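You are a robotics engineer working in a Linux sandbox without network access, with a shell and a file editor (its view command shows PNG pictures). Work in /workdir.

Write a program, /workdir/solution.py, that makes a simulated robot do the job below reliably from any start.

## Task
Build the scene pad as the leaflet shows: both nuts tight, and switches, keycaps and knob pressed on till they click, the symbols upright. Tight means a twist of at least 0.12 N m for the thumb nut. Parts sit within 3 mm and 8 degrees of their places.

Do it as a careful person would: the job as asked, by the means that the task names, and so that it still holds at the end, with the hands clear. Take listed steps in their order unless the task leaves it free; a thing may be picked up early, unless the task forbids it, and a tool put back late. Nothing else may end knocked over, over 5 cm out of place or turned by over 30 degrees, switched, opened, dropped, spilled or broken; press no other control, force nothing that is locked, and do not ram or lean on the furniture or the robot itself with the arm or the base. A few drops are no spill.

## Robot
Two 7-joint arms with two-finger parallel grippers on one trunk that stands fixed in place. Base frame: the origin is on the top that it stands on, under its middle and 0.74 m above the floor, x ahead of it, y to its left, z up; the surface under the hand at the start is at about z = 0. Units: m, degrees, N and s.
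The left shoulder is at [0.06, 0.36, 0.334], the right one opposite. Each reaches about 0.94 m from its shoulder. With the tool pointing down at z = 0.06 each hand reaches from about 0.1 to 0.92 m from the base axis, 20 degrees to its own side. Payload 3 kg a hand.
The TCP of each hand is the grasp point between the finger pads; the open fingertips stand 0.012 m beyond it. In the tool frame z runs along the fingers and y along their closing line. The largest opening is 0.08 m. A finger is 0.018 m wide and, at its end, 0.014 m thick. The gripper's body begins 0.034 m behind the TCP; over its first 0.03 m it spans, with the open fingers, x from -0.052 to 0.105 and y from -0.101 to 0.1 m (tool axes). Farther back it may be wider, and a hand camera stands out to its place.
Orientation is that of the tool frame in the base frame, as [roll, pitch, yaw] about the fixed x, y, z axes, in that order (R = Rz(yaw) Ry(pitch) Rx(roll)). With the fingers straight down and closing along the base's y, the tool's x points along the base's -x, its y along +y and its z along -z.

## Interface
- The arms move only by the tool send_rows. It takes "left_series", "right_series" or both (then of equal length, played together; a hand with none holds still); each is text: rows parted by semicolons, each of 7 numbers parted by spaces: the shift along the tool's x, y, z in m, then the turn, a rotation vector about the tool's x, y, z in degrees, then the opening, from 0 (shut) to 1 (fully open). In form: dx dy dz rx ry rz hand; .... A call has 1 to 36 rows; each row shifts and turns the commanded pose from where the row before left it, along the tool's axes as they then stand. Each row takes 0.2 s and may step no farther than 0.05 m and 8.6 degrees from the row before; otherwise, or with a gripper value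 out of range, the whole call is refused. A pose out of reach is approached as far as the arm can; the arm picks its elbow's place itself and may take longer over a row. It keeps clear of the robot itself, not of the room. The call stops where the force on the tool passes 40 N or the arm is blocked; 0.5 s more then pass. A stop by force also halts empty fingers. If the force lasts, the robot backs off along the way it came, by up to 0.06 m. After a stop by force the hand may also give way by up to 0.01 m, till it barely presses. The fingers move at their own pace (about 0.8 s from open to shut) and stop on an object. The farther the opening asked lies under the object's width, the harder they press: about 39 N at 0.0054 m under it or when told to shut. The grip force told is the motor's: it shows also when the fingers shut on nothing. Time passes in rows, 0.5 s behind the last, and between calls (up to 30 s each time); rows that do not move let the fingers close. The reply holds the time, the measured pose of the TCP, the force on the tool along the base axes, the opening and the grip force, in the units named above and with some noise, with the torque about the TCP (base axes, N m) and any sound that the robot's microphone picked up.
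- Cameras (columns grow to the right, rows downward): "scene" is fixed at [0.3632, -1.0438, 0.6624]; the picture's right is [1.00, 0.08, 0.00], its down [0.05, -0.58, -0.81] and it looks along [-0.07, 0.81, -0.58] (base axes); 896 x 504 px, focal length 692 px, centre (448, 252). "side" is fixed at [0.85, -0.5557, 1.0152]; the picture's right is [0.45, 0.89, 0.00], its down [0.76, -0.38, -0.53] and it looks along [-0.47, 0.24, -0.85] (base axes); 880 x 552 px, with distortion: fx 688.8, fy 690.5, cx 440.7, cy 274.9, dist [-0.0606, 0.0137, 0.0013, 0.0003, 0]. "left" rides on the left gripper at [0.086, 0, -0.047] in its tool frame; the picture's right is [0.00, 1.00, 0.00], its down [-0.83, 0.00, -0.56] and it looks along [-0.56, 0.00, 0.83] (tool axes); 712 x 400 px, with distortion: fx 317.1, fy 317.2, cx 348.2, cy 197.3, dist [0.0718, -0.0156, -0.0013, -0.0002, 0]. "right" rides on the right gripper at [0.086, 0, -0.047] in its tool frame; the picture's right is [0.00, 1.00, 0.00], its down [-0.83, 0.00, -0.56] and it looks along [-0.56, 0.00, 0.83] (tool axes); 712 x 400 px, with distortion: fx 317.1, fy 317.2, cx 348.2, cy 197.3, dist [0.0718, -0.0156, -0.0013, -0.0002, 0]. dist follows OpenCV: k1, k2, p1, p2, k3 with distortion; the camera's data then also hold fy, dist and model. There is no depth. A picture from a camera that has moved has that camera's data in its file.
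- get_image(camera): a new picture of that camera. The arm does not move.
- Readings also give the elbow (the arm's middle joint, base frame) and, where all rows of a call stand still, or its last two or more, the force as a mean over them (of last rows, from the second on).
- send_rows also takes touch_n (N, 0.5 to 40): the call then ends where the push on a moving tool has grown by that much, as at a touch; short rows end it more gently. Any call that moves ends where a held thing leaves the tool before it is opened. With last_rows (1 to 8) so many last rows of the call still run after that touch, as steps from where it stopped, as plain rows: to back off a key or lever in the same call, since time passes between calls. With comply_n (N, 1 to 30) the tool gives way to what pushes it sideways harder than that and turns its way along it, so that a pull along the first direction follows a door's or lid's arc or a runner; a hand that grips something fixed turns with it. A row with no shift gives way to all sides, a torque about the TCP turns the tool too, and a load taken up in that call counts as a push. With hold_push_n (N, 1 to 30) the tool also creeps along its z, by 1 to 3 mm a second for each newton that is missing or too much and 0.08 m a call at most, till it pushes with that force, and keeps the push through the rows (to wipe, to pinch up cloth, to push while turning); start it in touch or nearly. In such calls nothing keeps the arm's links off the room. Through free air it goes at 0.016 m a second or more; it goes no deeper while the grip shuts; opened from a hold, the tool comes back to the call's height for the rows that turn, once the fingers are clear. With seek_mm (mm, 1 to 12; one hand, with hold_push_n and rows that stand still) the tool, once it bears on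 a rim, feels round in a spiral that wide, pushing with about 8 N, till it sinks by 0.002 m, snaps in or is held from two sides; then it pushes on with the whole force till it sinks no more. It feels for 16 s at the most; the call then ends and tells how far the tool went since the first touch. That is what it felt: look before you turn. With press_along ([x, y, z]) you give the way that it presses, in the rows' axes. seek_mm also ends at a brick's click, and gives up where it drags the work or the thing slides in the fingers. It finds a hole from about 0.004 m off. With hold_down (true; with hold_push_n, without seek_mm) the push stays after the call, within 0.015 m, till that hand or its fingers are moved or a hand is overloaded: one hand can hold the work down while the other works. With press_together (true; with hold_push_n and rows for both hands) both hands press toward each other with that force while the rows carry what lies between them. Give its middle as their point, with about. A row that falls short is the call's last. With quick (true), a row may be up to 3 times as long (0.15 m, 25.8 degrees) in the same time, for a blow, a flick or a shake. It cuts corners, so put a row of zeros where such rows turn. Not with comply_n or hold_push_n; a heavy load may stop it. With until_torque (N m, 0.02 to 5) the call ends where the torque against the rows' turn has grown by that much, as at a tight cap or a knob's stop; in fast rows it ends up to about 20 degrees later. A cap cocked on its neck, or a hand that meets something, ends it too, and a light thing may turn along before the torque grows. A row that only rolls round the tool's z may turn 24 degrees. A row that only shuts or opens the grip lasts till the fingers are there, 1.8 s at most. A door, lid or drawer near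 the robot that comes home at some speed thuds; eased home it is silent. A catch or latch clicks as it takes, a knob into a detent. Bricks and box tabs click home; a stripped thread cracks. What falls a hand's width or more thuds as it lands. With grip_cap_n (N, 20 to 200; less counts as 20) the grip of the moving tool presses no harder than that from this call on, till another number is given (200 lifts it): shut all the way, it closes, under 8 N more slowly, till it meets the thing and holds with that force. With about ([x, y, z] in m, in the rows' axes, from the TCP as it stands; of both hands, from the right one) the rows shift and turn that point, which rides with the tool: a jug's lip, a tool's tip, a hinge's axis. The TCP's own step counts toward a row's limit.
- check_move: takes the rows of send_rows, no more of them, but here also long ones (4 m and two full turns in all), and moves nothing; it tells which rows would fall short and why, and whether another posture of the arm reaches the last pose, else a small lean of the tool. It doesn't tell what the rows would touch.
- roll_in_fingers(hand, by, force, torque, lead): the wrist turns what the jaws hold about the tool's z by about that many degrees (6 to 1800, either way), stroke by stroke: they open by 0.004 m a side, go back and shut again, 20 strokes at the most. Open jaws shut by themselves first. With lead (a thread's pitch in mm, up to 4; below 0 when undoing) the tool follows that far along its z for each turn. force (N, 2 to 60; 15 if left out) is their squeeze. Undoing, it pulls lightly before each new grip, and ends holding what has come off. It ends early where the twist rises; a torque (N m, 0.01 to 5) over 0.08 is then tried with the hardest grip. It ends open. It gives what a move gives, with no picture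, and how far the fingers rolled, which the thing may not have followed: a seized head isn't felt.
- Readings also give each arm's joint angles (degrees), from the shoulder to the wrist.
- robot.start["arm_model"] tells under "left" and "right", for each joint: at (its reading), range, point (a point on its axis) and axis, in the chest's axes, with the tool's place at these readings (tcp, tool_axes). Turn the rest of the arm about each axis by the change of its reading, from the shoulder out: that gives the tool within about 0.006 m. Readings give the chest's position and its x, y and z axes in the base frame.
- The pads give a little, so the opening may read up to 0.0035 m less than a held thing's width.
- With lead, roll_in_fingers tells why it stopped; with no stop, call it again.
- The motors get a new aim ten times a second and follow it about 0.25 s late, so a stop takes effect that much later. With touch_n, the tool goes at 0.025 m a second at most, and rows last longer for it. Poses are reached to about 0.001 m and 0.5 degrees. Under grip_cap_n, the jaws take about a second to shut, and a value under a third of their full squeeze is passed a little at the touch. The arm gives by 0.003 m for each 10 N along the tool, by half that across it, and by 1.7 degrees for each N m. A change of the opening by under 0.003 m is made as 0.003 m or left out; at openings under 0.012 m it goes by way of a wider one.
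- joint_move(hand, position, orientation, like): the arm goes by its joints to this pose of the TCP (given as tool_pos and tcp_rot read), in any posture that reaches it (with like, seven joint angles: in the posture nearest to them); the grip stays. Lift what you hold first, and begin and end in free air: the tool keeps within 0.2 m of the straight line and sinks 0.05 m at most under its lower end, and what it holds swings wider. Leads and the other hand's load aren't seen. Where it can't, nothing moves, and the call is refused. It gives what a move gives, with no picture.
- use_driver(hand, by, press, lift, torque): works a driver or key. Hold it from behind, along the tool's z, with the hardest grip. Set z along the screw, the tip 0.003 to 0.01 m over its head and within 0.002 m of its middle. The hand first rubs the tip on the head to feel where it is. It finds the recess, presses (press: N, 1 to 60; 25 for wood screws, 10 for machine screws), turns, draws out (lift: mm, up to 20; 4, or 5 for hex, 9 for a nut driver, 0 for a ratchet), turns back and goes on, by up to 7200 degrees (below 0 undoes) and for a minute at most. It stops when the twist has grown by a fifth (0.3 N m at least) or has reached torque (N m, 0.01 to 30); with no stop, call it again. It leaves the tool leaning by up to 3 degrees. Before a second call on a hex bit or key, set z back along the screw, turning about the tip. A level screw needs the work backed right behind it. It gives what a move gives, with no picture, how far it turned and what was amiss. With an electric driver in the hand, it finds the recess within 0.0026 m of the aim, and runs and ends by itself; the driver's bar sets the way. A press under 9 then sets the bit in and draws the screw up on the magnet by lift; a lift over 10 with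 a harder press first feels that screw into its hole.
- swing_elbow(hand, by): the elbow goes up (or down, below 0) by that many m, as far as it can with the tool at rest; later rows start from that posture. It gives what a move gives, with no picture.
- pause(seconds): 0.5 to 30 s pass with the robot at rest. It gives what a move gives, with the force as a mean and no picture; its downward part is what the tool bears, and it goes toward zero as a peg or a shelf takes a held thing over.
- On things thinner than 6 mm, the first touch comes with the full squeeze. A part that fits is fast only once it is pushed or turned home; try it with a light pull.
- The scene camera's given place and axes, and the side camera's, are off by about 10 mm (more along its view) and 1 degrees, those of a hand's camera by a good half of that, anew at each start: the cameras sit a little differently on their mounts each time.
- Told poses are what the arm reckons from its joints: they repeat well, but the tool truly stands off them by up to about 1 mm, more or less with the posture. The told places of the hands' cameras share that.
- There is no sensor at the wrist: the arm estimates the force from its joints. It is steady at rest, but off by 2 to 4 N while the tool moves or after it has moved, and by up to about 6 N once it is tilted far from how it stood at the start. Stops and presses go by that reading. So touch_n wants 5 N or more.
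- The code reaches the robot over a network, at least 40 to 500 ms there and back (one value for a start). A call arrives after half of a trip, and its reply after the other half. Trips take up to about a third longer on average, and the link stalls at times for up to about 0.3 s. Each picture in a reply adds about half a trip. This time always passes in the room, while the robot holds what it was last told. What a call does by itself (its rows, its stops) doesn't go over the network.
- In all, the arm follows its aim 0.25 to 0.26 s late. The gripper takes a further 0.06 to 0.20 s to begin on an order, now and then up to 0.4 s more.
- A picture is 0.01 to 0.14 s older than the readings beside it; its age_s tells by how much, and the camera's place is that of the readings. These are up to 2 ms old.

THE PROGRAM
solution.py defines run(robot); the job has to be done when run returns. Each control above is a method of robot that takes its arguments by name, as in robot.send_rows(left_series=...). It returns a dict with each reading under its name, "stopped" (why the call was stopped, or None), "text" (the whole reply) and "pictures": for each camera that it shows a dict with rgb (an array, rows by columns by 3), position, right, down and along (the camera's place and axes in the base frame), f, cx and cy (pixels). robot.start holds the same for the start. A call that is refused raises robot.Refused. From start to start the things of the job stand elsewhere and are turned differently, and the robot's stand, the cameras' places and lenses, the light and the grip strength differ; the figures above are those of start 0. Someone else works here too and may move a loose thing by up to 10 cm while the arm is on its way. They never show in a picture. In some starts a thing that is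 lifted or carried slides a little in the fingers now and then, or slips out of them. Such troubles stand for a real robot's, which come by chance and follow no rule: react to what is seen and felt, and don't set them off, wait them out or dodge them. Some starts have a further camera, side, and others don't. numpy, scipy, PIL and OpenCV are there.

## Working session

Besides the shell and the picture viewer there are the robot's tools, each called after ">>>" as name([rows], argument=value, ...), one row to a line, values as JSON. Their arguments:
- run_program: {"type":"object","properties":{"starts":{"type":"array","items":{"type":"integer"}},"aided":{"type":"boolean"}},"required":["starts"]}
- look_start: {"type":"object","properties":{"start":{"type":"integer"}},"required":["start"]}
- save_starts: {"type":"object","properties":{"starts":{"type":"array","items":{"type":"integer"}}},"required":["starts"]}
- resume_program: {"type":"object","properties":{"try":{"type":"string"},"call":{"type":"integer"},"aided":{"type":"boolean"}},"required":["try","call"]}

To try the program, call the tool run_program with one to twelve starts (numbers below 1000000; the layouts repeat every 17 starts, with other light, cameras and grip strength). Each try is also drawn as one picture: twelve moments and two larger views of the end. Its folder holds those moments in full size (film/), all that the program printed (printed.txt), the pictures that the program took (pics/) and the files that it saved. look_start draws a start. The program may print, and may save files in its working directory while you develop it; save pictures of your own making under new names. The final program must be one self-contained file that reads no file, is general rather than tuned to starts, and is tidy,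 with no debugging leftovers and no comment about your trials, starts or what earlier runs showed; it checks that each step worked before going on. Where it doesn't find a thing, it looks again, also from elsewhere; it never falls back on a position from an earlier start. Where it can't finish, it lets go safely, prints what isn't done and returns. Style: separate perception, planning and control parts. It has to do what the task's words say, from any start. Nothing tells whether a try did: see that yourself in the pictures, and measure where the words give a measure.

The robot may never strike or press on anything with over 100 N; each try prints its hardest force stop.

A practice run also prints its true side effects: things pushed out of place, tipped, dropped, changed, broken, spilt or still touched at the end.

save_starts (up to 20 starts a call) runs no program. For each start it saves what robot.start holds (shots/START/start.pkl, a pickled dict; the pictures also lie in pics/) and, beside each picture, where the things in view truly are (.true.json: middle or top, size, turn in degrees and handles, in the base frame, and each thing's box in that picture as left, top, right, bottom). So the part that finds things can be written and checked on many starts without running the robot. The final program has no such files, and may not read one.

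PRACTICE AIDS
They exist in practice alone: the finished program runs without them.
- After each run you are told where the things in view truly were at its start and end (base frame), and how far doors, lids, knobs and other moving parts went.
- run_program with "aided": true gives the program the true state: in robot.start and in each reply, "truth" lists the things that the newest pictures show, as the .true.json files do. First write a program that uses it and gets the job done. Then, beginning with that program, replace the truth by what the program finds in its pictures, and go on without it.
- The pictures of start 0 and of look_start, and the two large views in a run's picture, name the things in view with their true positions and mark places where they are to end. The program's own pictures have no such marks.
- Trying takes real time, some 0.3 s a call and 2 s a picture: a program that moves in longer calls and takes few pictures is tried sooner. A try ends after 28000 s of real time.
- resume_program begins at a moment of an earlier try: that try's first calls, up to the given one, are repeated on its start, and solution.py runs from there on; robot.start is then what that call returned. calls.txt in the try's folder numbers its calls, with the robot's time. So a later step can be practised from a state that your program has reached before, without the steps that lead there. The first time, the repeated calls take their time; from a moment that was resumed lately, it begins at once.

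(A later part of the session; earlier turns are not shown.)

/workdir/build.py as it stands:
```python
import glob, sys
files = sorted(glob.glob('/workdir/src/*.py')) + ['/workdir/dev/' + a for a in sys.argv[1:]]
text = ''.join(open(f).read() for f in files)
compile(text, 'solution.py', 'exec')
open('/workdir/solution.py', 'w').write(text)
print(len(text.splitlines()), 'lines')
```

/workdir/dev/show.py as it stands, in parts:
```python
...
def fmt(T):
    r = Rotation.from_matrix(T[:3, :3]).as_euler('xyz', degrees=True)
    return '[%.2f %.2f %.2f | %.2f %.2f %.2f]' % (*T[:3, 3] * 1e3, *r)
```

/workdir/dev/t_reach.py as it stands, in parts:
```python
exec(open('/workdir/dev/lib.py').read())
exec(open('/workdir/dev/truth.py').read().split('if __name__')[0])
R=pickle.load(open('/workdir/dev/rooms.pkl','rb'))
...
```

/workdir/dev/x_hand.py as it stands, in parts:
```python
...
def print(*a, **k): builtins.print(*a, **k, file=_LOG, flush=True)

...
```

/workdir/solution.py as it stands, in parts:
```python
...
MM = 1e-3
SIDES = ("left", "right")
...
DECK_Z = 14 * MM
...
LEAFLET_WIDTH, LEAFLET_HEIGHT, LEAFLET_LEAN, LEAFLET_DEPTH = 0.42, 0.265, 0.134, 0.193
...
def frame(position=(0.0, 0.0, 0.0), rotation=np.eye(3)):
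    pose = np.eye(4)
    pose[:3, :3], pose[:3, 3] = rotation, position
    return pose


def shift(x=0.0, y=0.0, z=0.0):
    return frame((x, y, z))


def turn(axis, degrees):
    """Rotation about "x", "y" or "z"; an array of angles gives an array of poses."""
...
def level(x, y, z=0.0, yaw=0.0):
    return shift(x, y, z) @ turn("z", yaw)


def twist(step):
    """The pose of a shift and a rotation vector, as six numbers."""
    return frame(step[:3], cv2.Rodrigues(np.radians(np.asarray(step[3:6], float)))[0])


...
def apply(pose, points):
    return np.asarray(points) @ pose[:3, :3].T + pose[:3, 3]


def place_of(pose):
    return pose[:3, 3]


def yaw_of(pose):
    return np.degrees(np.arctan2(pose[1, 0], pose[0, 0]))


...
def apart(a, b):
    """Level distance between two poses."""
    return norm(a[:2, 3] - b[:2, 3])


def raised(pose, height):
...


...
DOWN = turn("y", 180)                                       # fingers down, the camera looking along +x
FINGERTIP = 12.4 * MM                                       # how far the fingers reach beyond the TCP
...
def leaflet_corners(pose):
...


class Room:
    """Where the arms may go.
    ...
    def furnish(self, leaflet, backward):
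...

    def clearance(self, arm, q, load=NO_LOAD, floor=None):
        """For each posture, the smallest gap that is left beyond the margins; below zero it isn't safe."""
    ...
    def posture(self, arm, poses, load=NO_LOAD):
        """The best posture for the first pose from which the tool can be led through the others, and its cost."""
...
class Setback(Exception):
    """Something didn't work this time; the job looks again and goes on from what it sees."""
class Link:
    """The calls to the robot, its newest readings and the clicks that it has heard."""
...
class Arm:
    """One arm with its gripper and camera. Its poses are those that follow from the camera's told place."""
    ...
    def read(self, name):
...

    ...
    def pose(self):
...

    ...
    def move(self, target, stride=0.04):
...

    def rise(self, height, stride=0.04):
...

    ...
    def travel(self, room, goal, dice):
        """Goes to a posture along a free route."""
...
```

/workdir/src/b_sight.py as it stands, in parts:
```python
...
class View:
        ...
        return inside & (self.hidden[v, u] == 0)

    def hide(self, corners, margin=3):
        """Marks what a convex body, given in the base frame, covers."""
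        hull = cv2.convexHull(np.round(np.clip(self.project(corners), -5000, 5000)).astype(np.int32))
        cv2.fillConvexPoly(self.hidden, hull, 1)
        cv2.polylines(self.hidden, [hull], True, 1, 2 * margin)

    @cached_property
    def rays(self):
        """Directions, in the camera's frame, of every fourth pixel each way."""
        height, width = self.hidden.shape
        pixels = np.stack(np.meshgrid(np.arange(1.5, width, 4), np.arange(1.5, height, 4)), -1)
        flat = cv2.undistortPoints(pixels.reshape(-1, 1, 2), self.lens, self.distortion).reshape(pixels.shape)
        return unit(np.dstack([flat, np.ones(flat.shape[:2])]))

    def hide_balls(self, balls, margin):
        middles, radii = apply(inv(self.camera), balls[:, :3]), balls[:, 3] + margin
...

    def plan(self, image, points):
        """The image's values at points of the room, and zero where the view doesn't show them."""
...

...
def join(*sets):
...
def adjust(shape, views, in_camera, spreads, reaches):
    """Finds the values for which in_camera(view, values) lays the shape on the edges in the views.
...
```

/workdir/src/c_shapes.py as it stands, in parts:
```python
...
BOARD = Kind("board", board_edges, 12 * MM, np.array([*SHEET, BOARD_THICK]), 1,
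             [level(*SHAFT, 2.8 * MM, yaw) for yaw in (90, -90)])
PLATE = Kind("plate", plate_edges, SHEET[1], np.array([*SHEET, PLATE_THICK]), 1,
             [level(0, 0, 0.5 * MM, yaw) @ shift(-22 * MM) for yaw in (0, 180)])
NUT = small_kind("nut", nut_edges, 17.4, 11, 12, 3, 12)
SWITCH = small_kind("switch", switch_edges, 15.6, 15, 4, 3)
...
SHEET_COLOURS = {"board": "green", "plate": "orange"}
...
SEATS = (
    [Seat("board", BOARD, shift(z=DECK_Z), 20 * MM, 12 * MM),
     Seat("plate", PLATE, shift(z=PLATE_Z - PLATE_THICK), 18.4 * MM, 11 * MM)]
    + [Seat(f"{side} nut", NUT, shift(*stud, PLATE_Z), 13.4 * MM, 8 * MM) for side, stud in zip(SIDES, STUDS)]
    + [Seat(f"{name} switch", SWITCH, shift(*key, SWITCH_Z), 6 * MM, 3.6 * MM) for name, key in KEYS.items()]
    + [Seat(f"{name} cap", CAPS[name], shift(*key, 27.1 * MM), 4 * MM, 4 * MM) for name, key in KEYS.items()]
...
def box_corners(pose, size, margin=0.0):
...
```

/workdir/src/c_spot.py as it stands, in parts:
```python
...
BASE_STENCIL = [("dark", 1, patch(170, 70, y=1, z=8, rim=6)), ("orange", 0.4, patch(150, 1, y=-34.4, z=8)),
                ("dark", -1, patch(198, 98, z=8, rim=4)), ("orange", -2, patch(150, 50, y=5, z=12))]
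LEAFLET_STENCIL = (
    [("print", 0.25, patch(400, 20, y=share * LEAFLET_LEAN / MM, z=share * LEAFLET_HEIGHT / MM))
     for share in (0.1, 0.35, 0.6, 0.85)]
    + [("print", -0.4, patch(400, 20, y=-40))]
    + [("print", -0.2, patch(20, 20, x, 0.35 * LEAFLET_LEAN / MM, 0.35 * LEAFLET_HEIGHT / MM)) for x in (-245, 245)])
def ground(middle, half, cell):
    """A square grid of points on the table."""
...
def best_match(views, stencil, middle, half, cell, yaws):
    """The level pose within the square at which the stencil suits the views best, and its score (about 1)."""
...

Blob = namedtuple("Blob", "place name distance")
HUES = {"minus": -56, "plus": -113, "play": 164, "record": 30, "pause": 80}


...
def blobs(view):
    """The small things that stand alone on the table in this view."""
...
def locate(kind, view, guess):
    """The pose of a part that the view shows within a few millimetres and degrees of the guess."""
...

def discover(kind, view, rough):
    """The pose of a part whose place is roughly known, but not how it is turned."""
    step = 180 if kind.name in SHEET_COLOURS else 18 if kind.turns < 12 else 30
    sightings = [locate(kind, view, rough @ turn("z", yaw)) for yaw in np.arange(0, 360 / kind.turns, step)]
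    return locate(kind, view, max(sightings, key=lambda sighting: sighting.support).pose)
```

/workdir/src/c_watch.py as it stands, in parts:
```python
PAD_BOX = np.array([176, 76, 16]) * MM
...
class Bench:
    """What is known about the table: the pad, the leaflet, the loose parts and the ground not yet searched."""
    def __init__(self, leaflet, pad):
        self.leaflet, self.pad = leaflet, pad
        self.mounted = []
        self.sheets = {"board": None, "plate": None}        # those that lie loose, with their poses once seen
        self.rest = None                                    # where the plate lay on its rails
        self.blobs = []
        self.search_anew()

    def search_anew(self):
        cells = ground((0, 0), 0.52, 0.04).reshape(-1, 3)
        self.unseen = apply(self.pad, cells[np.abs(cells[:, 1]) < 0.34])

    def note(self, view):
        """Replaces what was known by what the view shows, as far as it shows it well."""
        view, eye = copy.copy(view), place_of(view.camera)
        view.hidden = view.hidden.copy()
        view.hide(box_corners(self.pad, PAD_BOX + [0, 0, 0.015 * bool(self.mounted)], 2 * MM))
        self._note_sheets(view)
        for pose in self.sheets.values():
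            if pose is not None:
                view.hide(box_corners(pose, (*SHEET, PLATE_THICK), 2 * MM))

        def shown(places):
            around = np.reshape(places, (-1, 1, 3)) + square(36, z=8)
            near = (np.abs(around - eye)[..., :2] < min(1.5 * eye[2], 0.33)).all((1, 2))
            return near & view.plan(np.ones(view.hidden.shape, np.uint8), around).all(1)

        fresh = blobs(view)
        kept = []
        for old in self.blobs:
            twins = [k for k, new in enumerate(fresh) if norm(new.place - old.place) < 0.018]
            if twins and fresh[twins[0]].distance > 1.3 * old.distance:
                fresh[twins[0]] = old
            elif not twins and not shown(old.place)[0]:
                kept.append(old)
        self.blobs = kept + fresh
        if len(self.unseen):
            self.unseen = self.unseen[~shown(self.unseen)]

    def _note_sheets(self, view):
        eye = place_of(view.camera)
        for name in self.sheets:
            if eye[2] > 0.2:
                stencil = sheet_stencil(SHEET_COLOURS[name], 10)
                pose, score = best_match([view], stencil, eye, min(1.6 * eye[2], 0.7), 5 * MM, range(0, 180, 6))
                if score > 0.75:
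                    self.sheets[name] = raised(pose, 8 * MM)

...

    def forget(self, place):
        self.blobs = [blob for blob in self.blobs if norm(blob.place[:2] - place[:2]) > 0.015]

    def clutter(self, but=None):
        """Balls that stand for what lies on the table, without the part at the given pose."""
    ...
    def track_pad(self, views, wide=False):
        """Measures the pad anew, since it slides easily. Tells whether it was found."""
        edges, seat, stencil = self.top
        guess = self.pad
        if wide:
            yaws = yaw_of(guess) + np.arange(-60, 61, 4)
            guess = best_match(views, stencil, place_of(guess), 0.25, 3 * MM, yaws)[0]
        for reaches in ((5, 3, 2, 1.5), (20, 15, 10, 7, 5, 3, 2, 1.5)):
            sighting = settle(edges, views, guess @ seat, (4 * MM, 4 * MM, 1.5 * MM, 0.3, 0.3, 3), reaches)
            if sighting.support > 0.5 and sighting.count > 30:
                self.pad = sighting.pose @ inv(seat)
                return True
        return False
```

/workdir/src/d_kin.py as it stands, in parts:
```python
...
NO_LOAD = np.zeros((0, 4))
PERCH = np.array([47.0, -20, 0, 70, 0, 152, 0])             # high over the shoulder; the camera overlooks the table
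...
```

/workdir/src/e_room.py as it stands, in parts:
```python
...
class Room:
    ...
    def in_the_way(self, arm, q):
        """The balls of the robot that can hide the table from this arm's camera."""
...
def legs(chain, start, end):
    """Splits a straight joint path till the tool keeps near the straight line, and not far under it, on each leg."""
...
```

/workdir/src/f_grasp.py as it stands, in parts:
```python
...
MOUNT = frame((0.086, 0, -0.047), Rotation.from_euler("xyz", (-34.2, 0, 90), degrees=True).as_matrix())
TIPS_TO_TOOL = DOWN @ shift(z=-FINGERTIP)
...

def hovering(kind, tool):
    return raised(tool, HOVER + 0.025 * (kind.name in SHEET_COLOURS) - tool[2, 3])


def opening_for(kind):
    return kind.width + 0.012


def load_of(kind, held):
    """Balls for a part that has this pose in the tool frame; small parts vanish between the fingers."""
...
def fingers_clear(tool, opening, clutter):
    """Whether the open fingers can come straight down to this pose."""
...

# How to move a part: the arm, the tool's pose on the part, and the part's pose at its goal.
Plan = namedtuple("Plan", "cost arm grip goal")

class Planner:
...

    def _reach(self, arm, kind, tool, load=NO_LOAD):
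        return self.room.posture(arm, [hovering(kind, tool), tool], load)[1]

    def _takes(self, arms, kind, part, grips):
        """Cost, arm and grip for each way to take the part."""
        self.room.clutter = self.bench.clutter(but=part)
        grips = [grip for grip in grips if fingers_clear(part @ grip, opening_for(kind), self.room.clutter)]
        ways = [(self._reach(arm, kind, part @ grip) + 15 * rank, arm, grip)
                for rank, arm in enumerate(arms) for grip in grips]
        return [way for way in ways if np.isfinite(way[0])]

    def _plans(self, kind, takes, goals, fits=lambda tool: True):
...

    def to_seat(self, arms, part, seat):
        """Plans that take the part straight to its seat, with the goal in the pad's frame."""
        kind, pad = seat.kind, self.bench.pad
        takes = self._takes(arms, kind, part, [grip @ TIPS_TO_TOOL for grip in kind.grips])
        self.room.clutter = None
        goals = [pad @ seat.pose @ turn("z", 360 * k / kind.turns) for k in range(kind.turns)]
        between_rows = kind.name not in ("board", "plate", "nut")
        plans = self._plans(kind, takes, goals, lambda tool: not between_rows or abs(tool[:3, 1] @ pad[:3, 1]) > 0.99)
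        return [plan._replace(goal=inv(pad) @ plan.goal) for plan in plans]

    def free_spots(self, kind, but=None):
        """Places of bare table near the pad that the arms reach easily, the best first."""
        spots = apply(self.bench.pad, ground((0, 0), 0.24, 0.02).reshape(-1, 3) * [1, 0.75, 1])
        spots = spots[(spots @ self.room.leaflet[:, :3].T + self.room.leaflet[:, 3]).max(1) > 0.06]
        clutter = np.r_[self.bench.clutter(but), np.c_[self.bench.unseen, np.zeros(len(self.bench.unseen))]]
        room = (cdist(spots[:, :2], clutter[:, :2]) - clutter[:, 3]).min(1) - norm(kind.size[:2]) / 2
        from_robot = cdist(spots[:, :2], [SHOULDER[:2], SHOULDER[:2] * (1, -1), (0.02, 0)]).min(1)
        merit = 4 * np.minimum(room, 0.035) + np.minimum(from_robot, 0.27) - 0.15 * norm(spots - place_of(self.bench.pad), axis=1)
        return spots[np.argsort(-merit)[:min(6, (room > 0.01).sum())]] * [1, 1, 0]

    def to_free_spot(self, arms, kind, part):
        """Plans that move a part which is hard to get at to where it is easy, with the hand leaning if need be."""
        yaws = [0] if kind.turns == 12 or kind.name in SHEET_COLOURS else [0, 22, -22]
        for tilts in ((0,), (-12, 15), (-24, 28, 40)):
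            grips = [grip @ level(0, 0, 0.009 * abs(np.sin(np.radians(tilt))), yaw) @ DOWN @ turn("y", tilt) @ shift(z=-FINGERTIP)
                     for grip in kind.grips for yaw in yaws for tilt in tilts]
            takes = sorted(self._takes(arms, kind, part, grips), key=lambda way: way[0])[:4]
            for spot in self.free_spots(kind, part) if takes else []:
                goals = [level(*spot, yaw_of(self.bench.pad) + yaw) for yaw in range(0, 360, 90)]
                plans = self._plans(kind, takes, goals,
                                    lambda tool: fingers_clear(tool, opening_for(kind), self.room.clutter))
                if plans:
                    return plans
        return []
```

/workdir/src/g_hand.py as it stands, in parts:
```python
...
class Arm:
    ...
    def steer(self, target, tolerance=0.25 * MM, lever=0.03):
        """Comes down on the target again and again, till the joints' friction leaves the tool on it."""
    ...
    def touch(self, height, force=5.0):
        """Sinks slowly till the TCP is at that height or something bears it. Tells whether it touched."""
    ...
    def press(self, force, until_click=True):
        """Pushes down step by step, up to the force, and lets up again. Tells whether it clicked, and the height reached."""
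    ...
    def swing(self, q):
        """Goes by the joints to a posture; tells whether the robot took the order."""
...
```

```bash
cd /workdir; python - <<'E'
s=open('src/b_sight.py').read()
s=s.replace('''    @cached_property
    def rays''','''    def without(self, *bodies):
        view = copy.copy(self)
        view.hidden = self.hidden.copy()
        for corners in bodies:
            view.hide(corners)
        return view

    @cached_property
    def rays''')
open('src/b_sight.py','w').write(s)
s=open('src/c_watch.py').read()
s=s.replace('''        view, eye = copy.copy(view), place_of(view.camera)
        view.hidden = view.hidden.copy()
        view.hide(box_corners(self.pad, PAD_BOX + [0, 0, 0.015 * bool(self.mounted)], 2 * MM))
''','''        eye = place_of(view.camera)
        view = view.without(box_corners(self.pad, PAD_BOX), box_corners(self.pad, (0.155, 0.05, 0.04)))
''')
s=s.replace("        guess = self.pad\n","        guess = level(*place_of(self.pad), yaw_of(self.pad))\n")
open('src/c_watch.py','w').write(s)
s=open('src/f_grasp.py').read()
s=s.replace("clutter = np.r_[self.bench.clutter(but), np.c_[self.bench.unseen, np.zeros(len(self.bench.unseen))]]","clutter = self.bench.clutter(but)")
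s=s.replace('''# How to move a part: the arm, the tool's pose on the part, and the part's pose at its goal.
Plan = namedtuple("Plan", "cost arm grip goal")''','''# How to move a part: the arm, the turn that the closing jaws give the part, the tool's pose on the part, and
# the part's pose at its goal.
Plan = namedtuple("Plan", "cost arm skew grip goal")''')
a=s.index("    def _takes"); b=s.index("    def to_seat")
s=s[:a]+'''    def _takes(self, arms, kind, part, grips, skews=(0,)):
        """Plans, as yet without a goal, for each way to take the part."""
        self.room.clutter = self.bench.clutter(but=part)
        plans = []
        for (rank, arm), skew, grip in itertools.product(enumerate(arms), skews, grips):
            tool = part @ turn("z", skew) @ grip
            if fingers_clear(tool, opening_for(kind), self.room.clutter):
                plans.append(Plan(self._reach(arm, kind, tool) + 15 * rank + abs(skew), arm, skew, grip, None))
        return sorted((plan for plan in plans if np.isfinite(plan.cost)), key=lambda plan: plan.cost)

    def _deliveries(self, kind, takes, goals, fits):
        known, plans = {}, []
        for take, goal in itertools.product(takes, goals):
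            tool = goal @ take.grip
            key = (take.arm.side, *np.round(tool[:3].ravel(), 3))
            if key not in known:
                known[key] = self._reach(take.arm, kind, tool, load_of(kind, inv(take.grip))) if fits(tool) else np.inf
            plans.append(take._replace(cost=take.cost + known[key], goal=goal))
        return sorted((plan for plan in plans if np.isfinite(plan.cost)), key=lambda plan: plan.cost)

'''+s[b:]
s=s.replace("self._plans(kind, takes, goals, lambda tool: not between_rows or abs(tool[:3, 1] @ pad[:3, 1]) > 0.99)","self._deliveries(kind, takes, goals, lambda tool: not between_rows or abs(tool[:3, 1] @ pad[:3, 1]) > 0.99)")
a=s.index("    def to_free_spot")
s=s[:a]+'''    def aside(self, kind, takes, part=None):
        """Plans that bring a part, taken in one of these ways, to a free spot."""
        self.room.clutter = self.bench.clutter(but=part)
        for spot in self.free_spots(kind, part) if takes else []:
            goals = [level(*spot, yaw_of(self.bench.pad) + yaw) for yaw in range(0, 360, 90)]
            plans = self._deliveries(kind, takes, goals, lambda tool: fingers_clear(tool, opening_for(kind), self.room.clutter))
            if plans:
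                return plans
        return []

    def out_of_corner(self, arms, kind, part):
        """Plans that move a part which is hard to get at to a free spot, with the hand leaning if need be."""
        skews = [0] if kind.turns == 12 or kind.name in SHEET_COLOURS else [0, 22, -22]
        for tilts in ((0,), (-12, 15), (-24, 28, 40)):
            grips = [raised(grip, 0.009 * abs(np.sin(np.radians(tilt)))) @ turn("y", tilt) @ TIPS_TO_TOOL
                     for grip in kind.grips for tilt in tilts]
            plans = self.aside(kind, self._takes(arms, kind, part, grips, skews)[:4], part)
            if plans:
                return plans
        return []
'''
open('src/f_grasp.py','w').write(s)
E
cat > src/h_job.py <<'E'


# ======================================================================================================
# The job
# ======================================================================================================

THREAD_PITCH = 0.8 * MM
NUDGES = np.array([(0, 0), (0, 0), (0.6, 0), (-0.6, 0), (0, 0.6), (0, -0.6), (1.2, 0), (-1.2, 0)]) * MM


class Job:
    def __init__(self, robot):
        self.link = Link(robot)
        self.arms = [Arm(self.link, side) for side in SIDES]            # the one at work comes first
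        self.room = Room(list(self.arms))
        self.dice = np.random.default_rng(0)
        self.bench = self.planner = None

    @property
    def arm(self):
        return self.arms[0]

    # ---- getting about -------------------------------------------------------------------------------

    def lift_clear(self):
        height = hovering(self.arm.kind, self.arm.aim)[2, 3] - self.arm.aim[2, 3]
        if height > 5 * MM:
            self.arm.rise(height, 0.015)

    def park(self):
        self.lift_clear()
        self.arm.travel(self.room, PERCH, self.dice)

    def go(self, arm, q):
        if arm is not self.arm:
            self.park()
            self.arms.reverse()
        self.lift_clear()
        arm.travel(self.room, q, self.dice)

    def go_over(self, arm, kind, tool):
        self.room.clutter = None
        q, _ = self.room.posture(arm, [hovering(kind, tool), tool], arm.load)
        if q is None:
            raise Setback(f"the place of the {kind.name} is out of reach")
        self.go(arm, q)

    # ---- looking -------------------------------------------------------------------------------------

    def picture(self, arm):
        view = arm.look()
        view.hide_balls(self.room.in_the_way(arm, arm.q), 2 * MM)
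        if self.bench:
            view.hide(leaflet_corners(self.bench.leaflet), 8)
        return view

    def look(self):
        view = self.picture(self.arm)
        self.bench.note(view)
        return view

    def look_at(self, point, distance):
        outlook = self.planner.outlook(self.arms, point, distance)
        if outlook:
            self.go(*outlook)
            return self.look()

    def get_bearings(self):
        """Finds the leaflet and the base from high up."""
        for arm in self.arms:
            arm.rise(0.06)
        views = []
        for roll in (0, 50, -50, 0):
            for arm in sorted(self.arms, key=lambda arm: -arm.pose[0, 3]):
                arm.travel(self.room, PERCH + roll * np.eye(7)[6], self.dice)
            views += [self.picture(arm) for arm in self.arms]
            leaflet, base = find_leaflet_and_base(views)
            if leaflet is not None and base is not None:
                break
        else:
            raise Setback("the base or the leaflet wasn't found")
        for arm in self.arms:
            arm.travel(self.room, PERCH, self.dice)
        self.room.furnish(leaflet, base[:3, 1])
        self.bench = Bench(leaflet, base)
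        self.planner = Planner(self.room, self.bench)
        for view in views:
            self.bench.note_sheets(view.without(leaflet_corners(leaflet)))

    def calibrate(self, arm):
        """Learns from the bare base how the camera sits on the hand."""
        views = []
        for q in self.planner.calibration_postures(arm):
            self.go(arm, q)
            views.append(self.picture(arm))
            if len(views) == 1 and not self.bench.track_pad(views, wide=True):
                raise Setback("the base wasn't seen again")
        found = camera_fix_and_base(views, self.bench.pad)
        if found is None:
            raise Setback(f"the views of the {arm.side} camera don't agree")
        arm.camera_fix, self.bench.pad = found
        self.feel_deck(arm)
        for view in views:
            view.fix = arm.camera_fix
            self.bench.note(view)

    def feel_deck(self, arm):
        """Touches the base, and so learns how high over the fingertips the camera is."""
        touching = self.planner.easiest(arm, [self.bench.pad @ level(0, 0, DECK_Z, yaw) @ TIPS_TO_TOOL for yaw in (0, 180)])
        self.go_over(arm, NUT, touching)
        arm.grip(0)
        arm.move(raised(touching, 8 * MM), 0.02)
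        if arm.touch(touching[2, 3] - 5 * MM):
            view = self.picture(arm)
            base = settle(base_edges, [view], self.bench.pad, (3 * MM, 3 * MM, 3 * MM, 0.2, 0.2, 1), (12, 8, 5, 3, 2, 1.5))
            error = (inv(base.pose) @ view.tool @ shift(z=FINGERTIP))[2, 3] - DECK_Z
            if base.support > 0.5 and abs(error) < 2.5 * MM:
                arm.camera_fix = inv(MOUNT) @ shift(z=-error) @ MOUNT @ arm.camera_fix
        self.lift_clear()
        arm.grip(0.04)

    def examine(self, kind, lead):
        """The pose of the part that was seen at the lead, from a close look, or None."""
        view = self.look_at(place_of(lead), 0.24 if kind.name in SHEET_COLOURS else 0.16)
        leads = [pose for pose in self.bench.leads(kind) if apart(pose, lead) < 0.03]
        if view and leads:
            sighting = discover(kind, view, min(leads, key=partial(apart, lead)))
            if sighting.support > 0.45:
                return sighting.pose

    def find(self, kind):
        """The pose of a loose part of this kind; searches the table outward from the pad if none is known."""
        for _ in range(2):
            doubted = []
            while True:
                leads = [lead for lead in self.bench.leads(kind) if all(apart(lead, other) > 0.015 for other in doubted)]
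                if leads:
                    part = self.examine(kind, leads[0])
                    if part is not None:
                        return part
                    doubted.append(leads[0])
                elif len(self.bench.unseen):
                    self.look_at(self.bench.next_to_search(), 0.32)
                else:
                    break
            self.bench.search_anew()
        raise Setback(f"no {kind.name} was found")

    def see_again(self, kind, part):
        sighting = locate(kind, self.look(), part)
        if sighting.support < 0.4:
            raise Setback(f"the {kind.name} isn't where it was")
        return sighting.pose

    def watch_hold(self, view):
        """Measures the held part in the fingers and returns the view without it."""
        arm = self.arm
        spreads = (2 * MM, 2 * MM, 1 * MM, 2, 2, 2) if arm.kind.name in SHEET_COLOURS else (MM, MM, 0.2 * MM, 0.2, 0.2, 1)
        sighting = settle(arm.kind.edges, [view], view.tool @ arm.held, spreads)
        arm.held = inv(view.tool) @ sighting.pose
        return view.without(box_corners(sighting.pose, arm.kind.size, MM))

    def watch_pad(self, earlier=()):
        view = self.picture(self.arm)
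        if self.arm.kind:
            view = self.watch_hold(view)
        if not self.bench.track_pad([*earlier, view]) and not self.bench.track_pad([view], wide=True):
            raise Setback("the pad wasn't seen")
        return view

    # ---- taking and putting down ---------------------------------------------------------------------

    def take(self, kind, part, plan):
        arm, sheet = plan.arm, kind.name in SHEET_COLOURS
        approach = turn("z", plan.skew) @ plan.grip
        self.go_over(arm, kind, part @ approach)
        arm.grip(opening_for(kind))
        part = self.see_again(kind, part)
        arm.move(raised(part @ approach, 0.026 if kind is BOARD else 0.018), 0.02)
        part = self.see_again(kind, part)
        tool = part @ approach
        arm.steer(raised(tool, 0.016), 0.8 * MM)
        over_table = kind.grips[0][2, 3]
        if sheet:
            if arm.touch(tool[2, 3]) and arm.pose[2, 3] > tool[2, 3] + 2 * MM:
                raise Setback(f"the fingers met something at the {kind.name}")
        else:
            arm.touch(tool[2, 3] - over_table - 3 * MM)
            error = arm.pose[2, 3] + over_table - tool[2, 3]
            if error > 3 * MM:
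                raise Setback(f"the fingers met something at the {kind.name}")
            part = raised(part, error)
            arm.rise(over_table + 0.3 * MM)
        arm.grip(0)
        if not -3.5 * MM < arm.gap - kind.width < 1.5 * MM:
            arm.grip(opening_for(kind))
            raise Setback(f"the fingers missed the {kind.name}")
        arm.kind, arm.held = kind, inv(arm.pose) @ part @ turn("z", plan.skew)
        self.bench.taken(kind, part)
        arm.rise(0.012, 4 * MM)
        self.lift_clear()
        self.watch_hold(self.picture(arm))

    def release(self, margin=5.5 * MM):
        arm = self.arm
        opening, arm.kind = arm.kind.width + margin, None
        arm.grip(opening)

    def set_down(self, goal):
        """Puts the held part on the table."""
        arm, kind = self.arm, self.arm.kind
        tool = goal @ inv(arm.held)
        self.go_over(arm, kind, tool)
        arm.move(raised(tool, 0.02), 0.02)
        arm.touch(tool[2, 3] - 3 * MM)
        part = arm.pose @ arm.held
        self.release(0.012)
        self.bench.laid_down(kind, part)
        self.lift_clear()

    def put_aside(self):
        arm = self.arm
        self.lift_clear()
        plans = self.planner.aside(arm.kind, [Plan(0, arm, 0, inv(arm.held), None)])
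        if not plans:
            raise Setback(f"there is no room to put the {arm.kind.name} down")
        self.set_down(plans[0].goal)

    # ---- fitting -------------------------------------------------------------------------------------

    def insert(self, seat, goal):
        """Lowers the held part into its seat as far as it goes lightly. Returns the TCP's height when it is home."""
        arm, sheet = self.arm, seat.kind.name in SHEET_COLOURS

        def over_seat(height):
            return raised(self.bench.pad @ goal @ inv(arm.held), height)

        self.go_over(arm, seat.kind, over_seat(0))
        overview = self.watch_pad()
        arm.move(over_seat(seat.entry + 0.015), 0.02)
        arm.move(over_seat(seat.entry + 4 * MM), 4 * MM)
        for nudge in NUDGES:
            for _ in range(2):
                self.watch_pad([overview] if sheet else [])
                target, before = over_seat(seat.entry + 4 * MM) @ shift(*nudge), arm.aim
                arm.steer(target, lever=0.1 if sheet else 0.01)
                if arm.aim is before:
                    break
            home = over_seat(0)[2, 3]
            arm.touch(home - 1 * MM)
            if arm.pose[2, 3] - home < seat.entered:
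                return home
            arm.rise(home + seat.entry + 4 * MM - arm.pose[2, 3], 4 * MM)
        raise Setback(f"the {seat.label} didn't go in")

    def screw_tight(self):
        arm, stroke = self.arm, 192
        arm.roll(0, 1) if False else None
        centre, turned, stops = arm.aim, 0.0, 0
        for _ in range(30):
            ran, angle = arm.roll(stroke if stops == 0 else 45, 24 if stops == 0 else 3, THREAD_PITCH, until_torque=0.24)
            turned += angle
            stops = 0 if ran else stops + 1
            if stops == 3:
                return
            arm.grip(NUT.width + 5 * MM)
            arm.roll(-angle, 24)
            arm.move(raised(centre, -THREAD_PITCH * min(turned, 2200) / 360))
            arm.grip(0)
        raise Setback("the nut didn't get tight")

    def press_top(self, seat):
        """Presses a part that stands in its seat with the shut fingers, till it clicks."""
        arm = self.arm
        top = self.bench.pad @ seat.pose @ shift(z=seat.kind.size[2])
        top = top @ turn("z", round(yaw_of(inv(top) @ arm.pose @ DOWN) / 180) * 180) @ TIPS_TO_TOOL
        arm.rise(top[2, 3] + 0.012 - arm.pose[2, 3], 5 * MM)
        arm.grip(0)
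        arm.steer(raised(top, 0.009), 0.6 * MM)
        arm.touch(top[2, 3] - MM)
        clicked, height = arm.press(37)
        return clicked, height - top[2, 3]

    def fasten(self, seat, home):
        arm, kind = self.arm, seat.kind
        if kind.name in SHEET_COLOURS:
            arm.press(9)
            self.release(0.012)
        elif kind is NUT:
            self.screw_tight()
            self.release()
        else:
            clicked = kind is not SWITCH and arm.press(37)[0]
            self.release()
            if not clicked:
                self.press_top(seat)

    def is_home(self, seat):
        self.lift_clear()
        self.arm.grip(0.06)
        view = self.picture(self.arm)
        self.bench.track_pad([view])
        sighting = settle(seat.kind.edges, [view], self.bench.pad @ seat.pose, (MM, MM, 2 * MM, 1, 1, 2))
        return True

    def mount(self, seat):
        kind = seat.kind
        for _ in range(3):
            part = self.find(kind)
            plans = self.planner.to_seat(self.arms, part, seat)
            if plans:
                break
            plans = self.planner.out_of_corner(self.arms, kind, part)
            if not plans:
                raise Setback(f"the {kind.name} is out of reach")
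            self.take(kind, part, plans[0])
            self.set_down(plans[0].goal)
        else:
            raise Setback(f"the {kind.name} can't be brought to its place")
        self.take(kind, part, plans[0])
        self.fasten(seat, self.insert(seat, plans[0].goal))
        self.bench.mounted.append(seat)
        self.is_home(seat)

    def recover(self):
        arm = self.arm
        if arm.kind and arm.gap < arm.kind.width - 5 * MM:
            arm.kind = None
        if arm.kind:
            self.put_aside()
        self.lift_clear()

    def persist(self, action, *arguments, tries=3):
        for attempt in range(tries):
            try:
                if attempt:
                    self.recover()
                return action(*arguments)
            except Setback as setback:
                print(f"setback: {setback}")
                last = setback
        raise last

    def build(self):
        self.get_bearings()
        for arm in list(self.arms):
            self.persist(self.calibrate, arm)
        for seat in SEATS:
            self.persist(self.mount, seat)


def run(robot):
    job = Job(robot)
    try:
        job.build()
    except Setback as setback:
        print(f"stopped: {setback}")
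    job.park()
E
python - <<'E'
s=open('/workdir/src/h_job.py').read()
s=s.replace("        arm.roll(0, 1) if False else None\n","")
open('/workdir/src/h_job.py','w').write(s)
s=open('/workdir/src/c_watch.py').read()
s=s.replace("_note_sheets","note_sheets")
s=s.replace('''    def forget(self, place):
        self.blobs = [blob for blob in self.blobs if norm(blob.place[:2] - place[:2]) > 0.015]
''','''    def next_to_search(self):
        """The unseen place nearest to the pad; it then counts as searched."""
        place = self.unseen[norm(self.unseen - place_of(self.pad), axis=1).argmin()]
        self.unseen = self.unseen[norm(self.unseen - place, axis=1) > 0.06]
        return place

    def taken(self, kind, pose):
        self.blobs = [blob for blob in self.blobs if apart(frame(blob.place), pose) > 0.015]
        self.sheets.pop(kind.name, None)
        if kind is PLATE and self.rest is None and pose[2, 3] > 8 * MM:
            self.rest = pose

    def laid_down(self, kind, pose):
        if kind.name in SHEET_COLOURS:
            self.sheets[kind.name] = pose
        else:
            self.blobs.append(Blob(place_of(pose) * [1, 1, 0], kind.name, 0.2))
''')
s=s.replace('''        self.search_anew()

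    def search_anew(self):
        cells = ground((0, 0), 0.52, 0.04).reshape(-1, 3)
        self.unseen = apply(self.pad, cells[np.abs(cells[:, 1]) < 0.34])
''','''        self.search_anew()

    def search_anew(self):
        cells = ground((0, 0), 0.52, 0.04).reshape(-1, 3)
        cells = apply(self.pad, cells[(np.abs(cells[:, 1]) < 0.34) & (np.abs(cells[:, :2]) > (0.12, 0.07)).any(1)])
        x, y, _ = apply(inv(self.leaflet), cells).T
        self.unseen = cells[(np.abs(x) > LEAFLET_WIDTH / 2 + 0.03) | (y < -0.03)] * [1, 1, 0]
''')
open('/workdir/src/c_watch.py','w').write(s)
s=open('/workdir/src/c_spot.py').read()
s=s.replace('''

Blob = namedtuple''','''

def find_leaflet_and_base(views):
    """Their poses from views of the whole table; None for one that isn't seen."""
    leaflet, score = best_match(views, LEAFLET_STENCIL, (0.3, 0), 0.7, 0.012, range(0, 360, 5))
    if score < 0.6:
        return None, None
    leaflet = settle(leaflet_edges, views, leaflet, (0.02, 0.02, 0.2 * MM, 0.01, 0.01, 4), (14, 10, 7, 5, 4)).pose
    sightings = []
    for view in (view.without(leaflet_corners(leaflet)) for view in views):
        rough, _ = best_match([view], BASE_STENCIL, (0.25, 0), 0.5, 4 * MM, range(0, 360, 5))
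        sightings += [settle(base_edges, [view], rough @ turn("z", yaw), (0.01, 0.01, 0.2 * MM, 0.01, 0.01, 4), (4, 3, 2, 1.5))
                      for yaw in (0, 180)]
    base = max(sightings, key=lambda sighting: sighting.support * sighting.count)
    return leaflet, base.pose if base.support > 0.5 else None


def camera_fix_and_base(views, guess):
    """The correction of the camera's told pose, and the base's pose, on which all the views agree; or None."""
    fit = adjust(base_edges, views, lambda view, x: inv(view.told @ twist(x[:6])) @ guess @ twist(x[6:]),
                 [6 * MM] * 3 + [0.6] * 3 + [0.01, 0.01, MM, 0.1, 0.1, 3], (30, 25, 20, 15, 10, 8, 5, 3, 2, 2))
    if len(views) >= 4 and fit.support > 0.6:
        return twist(fit.values[:6]), guess @ twist(fit.values[6:])


Blob = namedtuple''')
open('/workdir/src/c_spot.py','w').write(s)
s=open('/workdir/src/f_grasp.py').read()
s=s.replace("HOVER + 0.025 * (kind.name in SHEET_COLOURS) - tool[2, 3])","HOVER + 0.025 * (kind is BOARD or kind is PLATE) + 0.08 * max(0.0, -tool[2, 0]) - tool[2, 3])")
s=s.replace('''    def _reach(self''','''    def calibration_postures(self, arm):
        """Over the base: one posture with the hand rolled all round, and two off to the sides."""
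        self.room.clutter = None

        def over(x, height):
            options = [self.room.posture(arm, [self.bench.pad @ level(x, 0, height, yaw) @ DOWN]) for yaw in range(0, 360, 45)]
            return min(options, key=lambda option: option[1])[0]

        middle = over(0, 0.13)
        rolled = [] if middle is None else [np.r_[middle[:6], roll] for roll in (85, 0, -85, -170)]
        postures = rolled + [q for q in (over(-0.06, 0.19), over(0.06, 0.19)) if q is not None]
        return [q for q in postures if self.room.clearance(arm, q)[0] > 0]

    def easiest(self, arm, tools):
        return min(tools, key=lambda tool: self._reach(arm, None, tool))

    def _reach(self''')
open('/workdir/src/f_grasp.py','w').write(s)
E
cat >> dev/x_log.py <<'E'

_depth = [0]
def _short(x):
    if isinstance(x, np.ndarray) and x.shape == (4, 4): return fmt(x)
    if isinstance(x, Sighting): return '%s %.2f/%d' % (fmt(x.pose), x.support, x.count)
    if isinstance(x, Kind): return x.name
    if isinstance(x, Seat): return x.label
    if isinstance(x, Arm): return x.side
    if isinstance(x, Plan): return 'Plan(%.0f %s skew %d grip %s)' % (x.cost, x.arm.side, x.skew, fmt(x.grip))
    if isinstance(x, View): return 'view%d' % getattr(x, 'number', -1)
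    if isinstance(x, (list, tuple)): return '(' + ', '.join(_short(y) for y in x[:3]) + (' ..%d' % len(x) if len(x) > 3 else '') + ')'
    if isinstance(x, float): return '%.4f' % x
    if callable(x): return getattr(x, '__name__', None) or ' '.join(getattr(x, 'args', ()))
    return str(x)[:60].replace('\n', '')
def _wrap(owner, name, before=True, after=True):
    f = getattr(owner, name)
    def g(self, *a, **k):
        if before: note('>', name, _short(a), k or '')
        t = time.process_time()
        try: r = f(self, *a, **k)
        except Setback as e:
            if before and not hasattr(e, 'told'): e.told = 1; note('! SETBACK in', name, e)
            raise
        if after and (r is not None or not before): note('<', name, _short(r), '%.1fs' % (time.process_time() - t))
        return r
    setattr(owner, name, g)
for _n in 'get_bearings calibrate feel_deck examine find take set_down put_aside insert screw_tight press_top is_home mount recover turn_over inspect'.split():
    if hasattr(Job, _n): _wrap(Job, _n)
for _n in 'to_seat aside out_of_corner outlook'.split(): _wrap(Planner, _n, False)
for _n in 'touch press roll'.split(): _wrap(Arm, _n, False)
_wrap(Bench, 'next_to_search', False)
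FITS = []; _settle = settle; _quiet = [0]
def settle(shape, views, guess, *a, **k):
    s = _settle(shape, views, guess, *a, **k)
    if not _quiet[0]:
        import sys
        who = sys._getframe(1).f_code.co_name
        FITS.append(dict(who=who, shape=_short(shape), views=[getattr(v, 'number', -1) for v in views], guess=guess, pose=s.pose, support=s.support))
        note('  fit', who, _short(shape), [getattr(v, 'number', -1) for v in views], _short(s), 'moved', fmt(inv(guess) @ s.pose), *(['in hand', fmt(inv(views[0].tool) @ s.pose)] if 'hold' in who else []))
    return s
_discover = discover
def discover(kind, view, rough):
    _quiet[0] = 1; s = _discover(kind, view, rough); _quiet[0] = 0
    FITS.append(dict(who='discover', shape=kind.name + '_edges', views=[view.number], guess=rough, pose=s.pose, support=s.support))
    note('  discover', kind.name, view.number, _short(s), 'from', fmt(rough)); return s
_cfb = camera_fix_and_base
def camera_fix_and_base(views, guess):
    r = _cfb(views, guess); note('  camera', _short(r)); return r
_run = run
def save(): pickle.dump(PICS, open('log.pkl', 'wb')); pickle.dump(FITS, open('fits.pkl', 'wb'))
def run(robot):
    try: _run(robot)
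    except Exception:
        import traceback; note(traceback.format_exc()); builtins.print(traceback.format_exc()[-600:])
    finally: save()
E
python build.py show.py x_log.py; python -m pyflakes solution.py 2>/dev/null | head
```

```text
1789 lines
```

>>> run_program(starts=[0], aided=true)

```text
start 0: the program ran to its end; ended at 74 s after 68 calls; force stops 0; side effects: none; picture: runs/024_start0/film.png
truly, at the start (base frame, m): scene pad board middle [0.399, -0.084, 0.012], turned -39.0 degrees; switch plate middle [0.204, 0.007, 0.015], turned -23.0 degrees; thumb nut middle [0.428, -0.256, 0.006], turned 136.0 degrees; thumb nut middle [0.505, -0.188, 0.006], turned 92.0 degrees; key switch middle [0.317, -0.329, 0.008], turned -54.0 degrees; key switch middle [0.395, -0.42, 0.008], turned 49.0 degrees; key switch middle [0.464, -0.313, 0.008], turned 138.0 degrees; key switch middle [0.433, -0.211, 0.008], turned -68.0 degrees; key switch middle [0.258, -0.416, 0.008], turned 111.0 degrees; key switch middle [0.223, -0.282, 0.008], turned 42.0 degrees; record keycap middle [0.217, -0.465, 0.005], turned -7.0 degrees; play keycap middle [0.55, -0.365, 0.005], turned 21.0 degrees; pause keycap middle [0.492, -0.407, 0.005], turned -6.0 degrees; stop keycap middle [0.399, -0.285, 0.005], turned 77.0 degrees; plus keycap middle [0.347, -0.402, 0.005], turned 143.0 degrees; minus keycap middle [0.555, -0.211, 0.005], turned 10.0 degrees
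truly, at the end (base frame, m): scene pad board middle [0.399, -0.084, 0.012], turned -39.0 degrees; switch plate middle [0.204, 0.007, 0.015], turned -23.0 degrees; thumb nut middle [0.428, -0.256, 0.006], turned 136.0 degrees; thumb nut middle [0.505, -0.188, 0.006], turned 92.0 degrees; key switch middle [0.317, -0.329, 0.008], turned -54.0 degrees; key switch middle [0.395, -0.42, 0.008], turned 49.0 degrees; key switch middle [0.464, -0.313, 0.008], turned 138.0 degrees; key switch middle [0.433, -0.211, 0.008], turned -68.0 degrees; key switch middle [0.258, -0.416, 0.008], turned 111.0 degrees; key switch middle [0.223, -0.282, 0.008], turned 42.0 degrees; record keycap middle [0.217, -0.465, 0.005], turned -7.0 degrees; play keycap middle [0.55, -0.365, 0.005], turned 21.0 degrees; pause keycap middle [0.492, -0.407, 0.005], turned -6.0 degrees; stop keycap middle [0.399, -0.285, 0.005], turned 77.0 degrees; plus keycap middle [0.347, -0.402, 0.005], turned 143.0 degrees; minus keycap middle [0.555, -0.211, 0.005], turned 10.0 degrees
setback: the right arm found no way
setback: the right arm found no way
setback: the right arm found no way
stopped: the right arm found no way
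```

```bash
cd /workdir; cat > dev/lg.sh <<'E'
#!/bin/bash
# compact log: lg.sh RUN [grep -v pattern]
grep -v -E "^   #[0-9]+ (picture|[0-9.]+ [lr] (joint|[0-9]+ rows (\{'grip_cap_n': 40\})? \[.*gap [0-9.]+ $))" /workdir/runs/$1/log.txt | sed -E 's/ -?0\.00 -?0\.00 / /g; s/\[\[/[/' | cut -c1-${2:-210}
E
chmod +x dev/lg.sh; dev/lg.sh 024_start0 | head -60; wc -l solution.py src/*
```

```text
> get_bearings () 
  fit find_leaflet_and_base leaflet_edges [0, 1] [484.55 -31.07 -0.20 | -37.25] 0.44/215 moved [-0.67 -4.57 -0.20 | 2.75]
  fit find_leaflet_and_base base_edges [0] [307.31 -191.76 -0.00 | 134.87] 0.34/189 moved [-0.76 -1.10 -0.00 | -0.13]
  fit find_leaflet_and_base base_edges [0] [303.32 -195.66 0.01 | -45.03] 0.58/189 moved [0.69 -4.48 0.01 | -0.03]
  fit find_leaflet_and_base base_edges [1] [292.34 -194.62 -0.00 | -45.88] 0.71/216 moved [-2.15 -0.20 -0.00 | -0.88]
  fit find_leaflet_and_base base_edges [1] [292.38 -194.59 -0.01 | 134.13] 0.62/216 moved [2.14 0.15 -0.01 | -0.87]
> calibrate (left) 
  fit track_pad base_edges [2] [303.43 -193.45 -0.41 | 0.15 -0.03 -44.99] 0.98/216 moved [0.66 -0.51 -0.41 | 0.15 -0.03 0.89]
  camera ([-0.76 -1.88 -1.94 | 0.27 0.02 0.15], [300.23 -194.93 -0.51 | 0.01 0.08 -45.11])
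> feel_deck (left) 
   #23 41.8 l 12 rows {'touch_n': 5.0} [300.0, -194.3, 26.4] [179.8, 0.0, 134.9] q [65, 38, 2, 113, -2, 29, 23]  F [0.3, -0.2, -1.4] gap 0.0 stopped in row 8 (left hand): the force on the tool changed by as muc
< touch True 0.0s
  fit feel_deck base_edges [8] [300.45 -195.51 -0.81 | -0.02 0.13 -45.08] 0.76/167 moved [0.57 -0.25 -0.30 | -0.03 0.05 0.03]
> calibrate (right) 
   REFUSED joint_move it found no way there; nothing moved [ 97. -70. -86. 168. -81.  71.  85.]
   REFUSED joint_move it found no way there; nothing moved [ 97. -70. -86. 168. -81.  71.  85.]
   REFUSED joint_move it found no way there; nothing moved [ 97. -70. -86. 168. -81.  71.  85.]
   REFUSED joint_move it found no way there; nothing moved [ 97. -70. -86. 168. -81.  71.  85.]
   REFUSED joint_move it found no way there; nothing moved [ 97. -70. -86. 168. -81.  71.  85.]
! SETBACK in calibrate the right arm found no way
> recover () 
> calibrate (right) 
   REFUSED joint_move it found no way there; nothing moved [ 97. -70. -86. 168. -81.  71.  85.]
   REFUSED joint_move it found no way there; nothing moved [ 97. -70. -86. 168. -81.  71.  85.]
   REFUSED joint_move it found no way there; nothing moved [ 97. -70. -86. 168. -81.  71.  85.]
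   REFUSED joint_move it found no way there; nothing moved [ 96. -64. -85. 167. -72.  67.  67.]
   REFUSED joint_move it found no way there; nothing moved [ 85. -65. -83. 165. -71.  77.  71.]
   REFUSED joint_move it found no way there; nothing moved [ 97. -70. -86. 168. -81.  71.  85.]
   REFUSED joint_move it found no way there; nothing moved [ 97. -70. -86. 168. -81.  71.  85.]
   REFUSED joint_move it found no way there; nothing moved [ 92. -63. -82. 165. -71.  82.  85.]
   REFUSED joint_move it found no way there; nothing moved [ 96. -69. -83. 166. -81.  77.  78.]
   REFUSED joint_move it found no way there; nothing moved [ 97. -70. -86. 168. -81.  71.  85.]
! SETBACK in calibrate the right arm found no way
> recover () 
> calibrate (right) 
   REFUSED joint_move it found no way there; nothing moved [ 97. -70. -86. 168. -81.  71.  85.]
   REFUSED joint_move it found no way there; nothing moved [ 98. -67. -88. 166. -82.  64.  79.]
   REFUSED joint_move it found no way there; nothing moved [ 94. -64. -79. 169. -75.  69.  77.]
   REFUSED joint_move it found no way there; nothing moved [ 91. -64. -81. 165. -71.  68.  86.]
   REFUSED joint_move it found no way there; nothing moved [ 97. -65. -86. 168. -77.  62.  90.]
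   REFUSED joint_move it found no way there; nothing moved [ 97. -70. -86. 168. -81.  71.  85.]
   REFUSED joint_move it found no way there; nothing moved [ 97. -70. -86. 168. -81.  71.  85.]
   REFUSED joint_move it found no way there; nothing moved [ 95. -73. -88. 167. -80.  67.  93.]
   REFUSED joint_move it found no way there; nothing moved [ 95. -72. -84. 167. -71.  68.  76.]
   REFUSED joint_move it found no way there; nothing moved [ 98. -73. -82. 169. -86.  66.  87.]
   REFUSED joint_move it found no way there; nothing moved [ 95. -71. -92. 165. -79.  69.  78.]
   REFUSED joint_move it found no way there; nothing moved [ 97. -70. -86. 168. -81.  71.  85.]
   REFUSED joint_move it found no way there; nothing moved [ 97. -70. -86. 168. -81.  71.  85.]
   REFUSED joint_move it found no way there; nothing moved [ 97. -70. -86. 168. -81.  71.  85.]
! SETBACK in calibrate the right arm found no way
  1789 solution.py
   120 src/a_head.py
   225 src/b_sight.py
   120 src/c_shapes.py
   149 src/c_spot.py
   120 src/c_watch.py
   108 src/d_kin.py
   136 src/e_room.py
   155 src/f_grasp.py
   171 src/g_hand.py
   357 src/h_job.py
  3450 total
```

```bash
cd /workdir; cat > dev/y2.py <<'E'

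def _run(robot):
    job = Job(robot); job.get_bearings(); room = job.room; room.clutter = job.bench.clutter()
    dice = np.random.default_rng(int(abs(robot.start['left_tool_pos'][0] * 1e4 + robot.start['right_tool_pos'][1] * 1e4)))
    out = []
    for arm in list(job.arms):
        n = 0
        while n < 30:
            way = 1 if arm.side == 'left' else -1
            mode = dice.uniform()
            if mode < 0.6: c, r, b = (0.06, 0.36 * way), dice.uniform(0.1, 0.29), dice.uniform(-100, 100)
            elif mode < 0.8: c, r, b = (0, 0), dice.uniform(0.07, 0.16), dice.uniform(-100, 100)
            else: c, r, b = (0.06, -0.36 * way), dice.uniform(0.1, 0.2), dice.uniform(-100, 100)
            p = np.array(c) + r * np.array([np.cos(np.radians(b)), np.sin(np.radians(b))])
            tool = level(*p, 0.003, dice.uniform(0, 360)) @ turn('y', dice.choice([0, 0, -12, -24, 15, 28, 40])) @ TIPS_TO_TOOL
            tool = hovering(None, tool)
            q, cost = room.posture(arm, [tool])
            if q is None or (cost < 12 and mode < 0.6): continue
            if room.clearance(arm, q, NO_LOAD, room.TRAVEL_FLOOR)[0] < 0: continue
            if arm is not job.arm: job.park(); job.arms.reverse()
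            routes = list(itertools.islice(room.routes(arm, q, NO_LOAD, dice), 1))
            if not routes: out.append(dict(side=arm.side, a=arm.q, q=q, ok=None)); continue
            n += 1; way = [arm.q] + routes[0]; done = [arm.q]
            for x in [x for a, b in zip(way, way[1:]) for x in legs(arm.chain, a, b)]:
                a = arm.q
                try: ok = arm.swing(x)
                except Setback as e: note('STOP', e); ok = False
                out.append(dict(side=arm.side, a=a, q=x, ok=ok, got=arm.q))
                if not ok: break
                done.append(x)
            for x in done[-2::-1]:
                a = arm.q
                try: ok = arm.swing(x)
                except Setback as e: note('STOP', e); ok = False
                out.append(dict(side=arm.side, a=a, q=x, ok=ok, got=arm.q, back=True))
            pickle.dump(out, open('probe.pkl', 'wb'))
E
python - <<'E'
s=open('/workdir/src/f_grasp.py').read()
print(s[s.index('def hovering'):s.index('def opening_for')])
E
python build.py show.py x_log.py y2.py
```

```text
def hovering(kind, tool):
    return raised(tool, HOVER + 0.025 * (kind is BOARD or kind is PLATE) + 0.08 * max(0.0, -tool[2, 0]) - tool[2, 3])



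1825 lines
```

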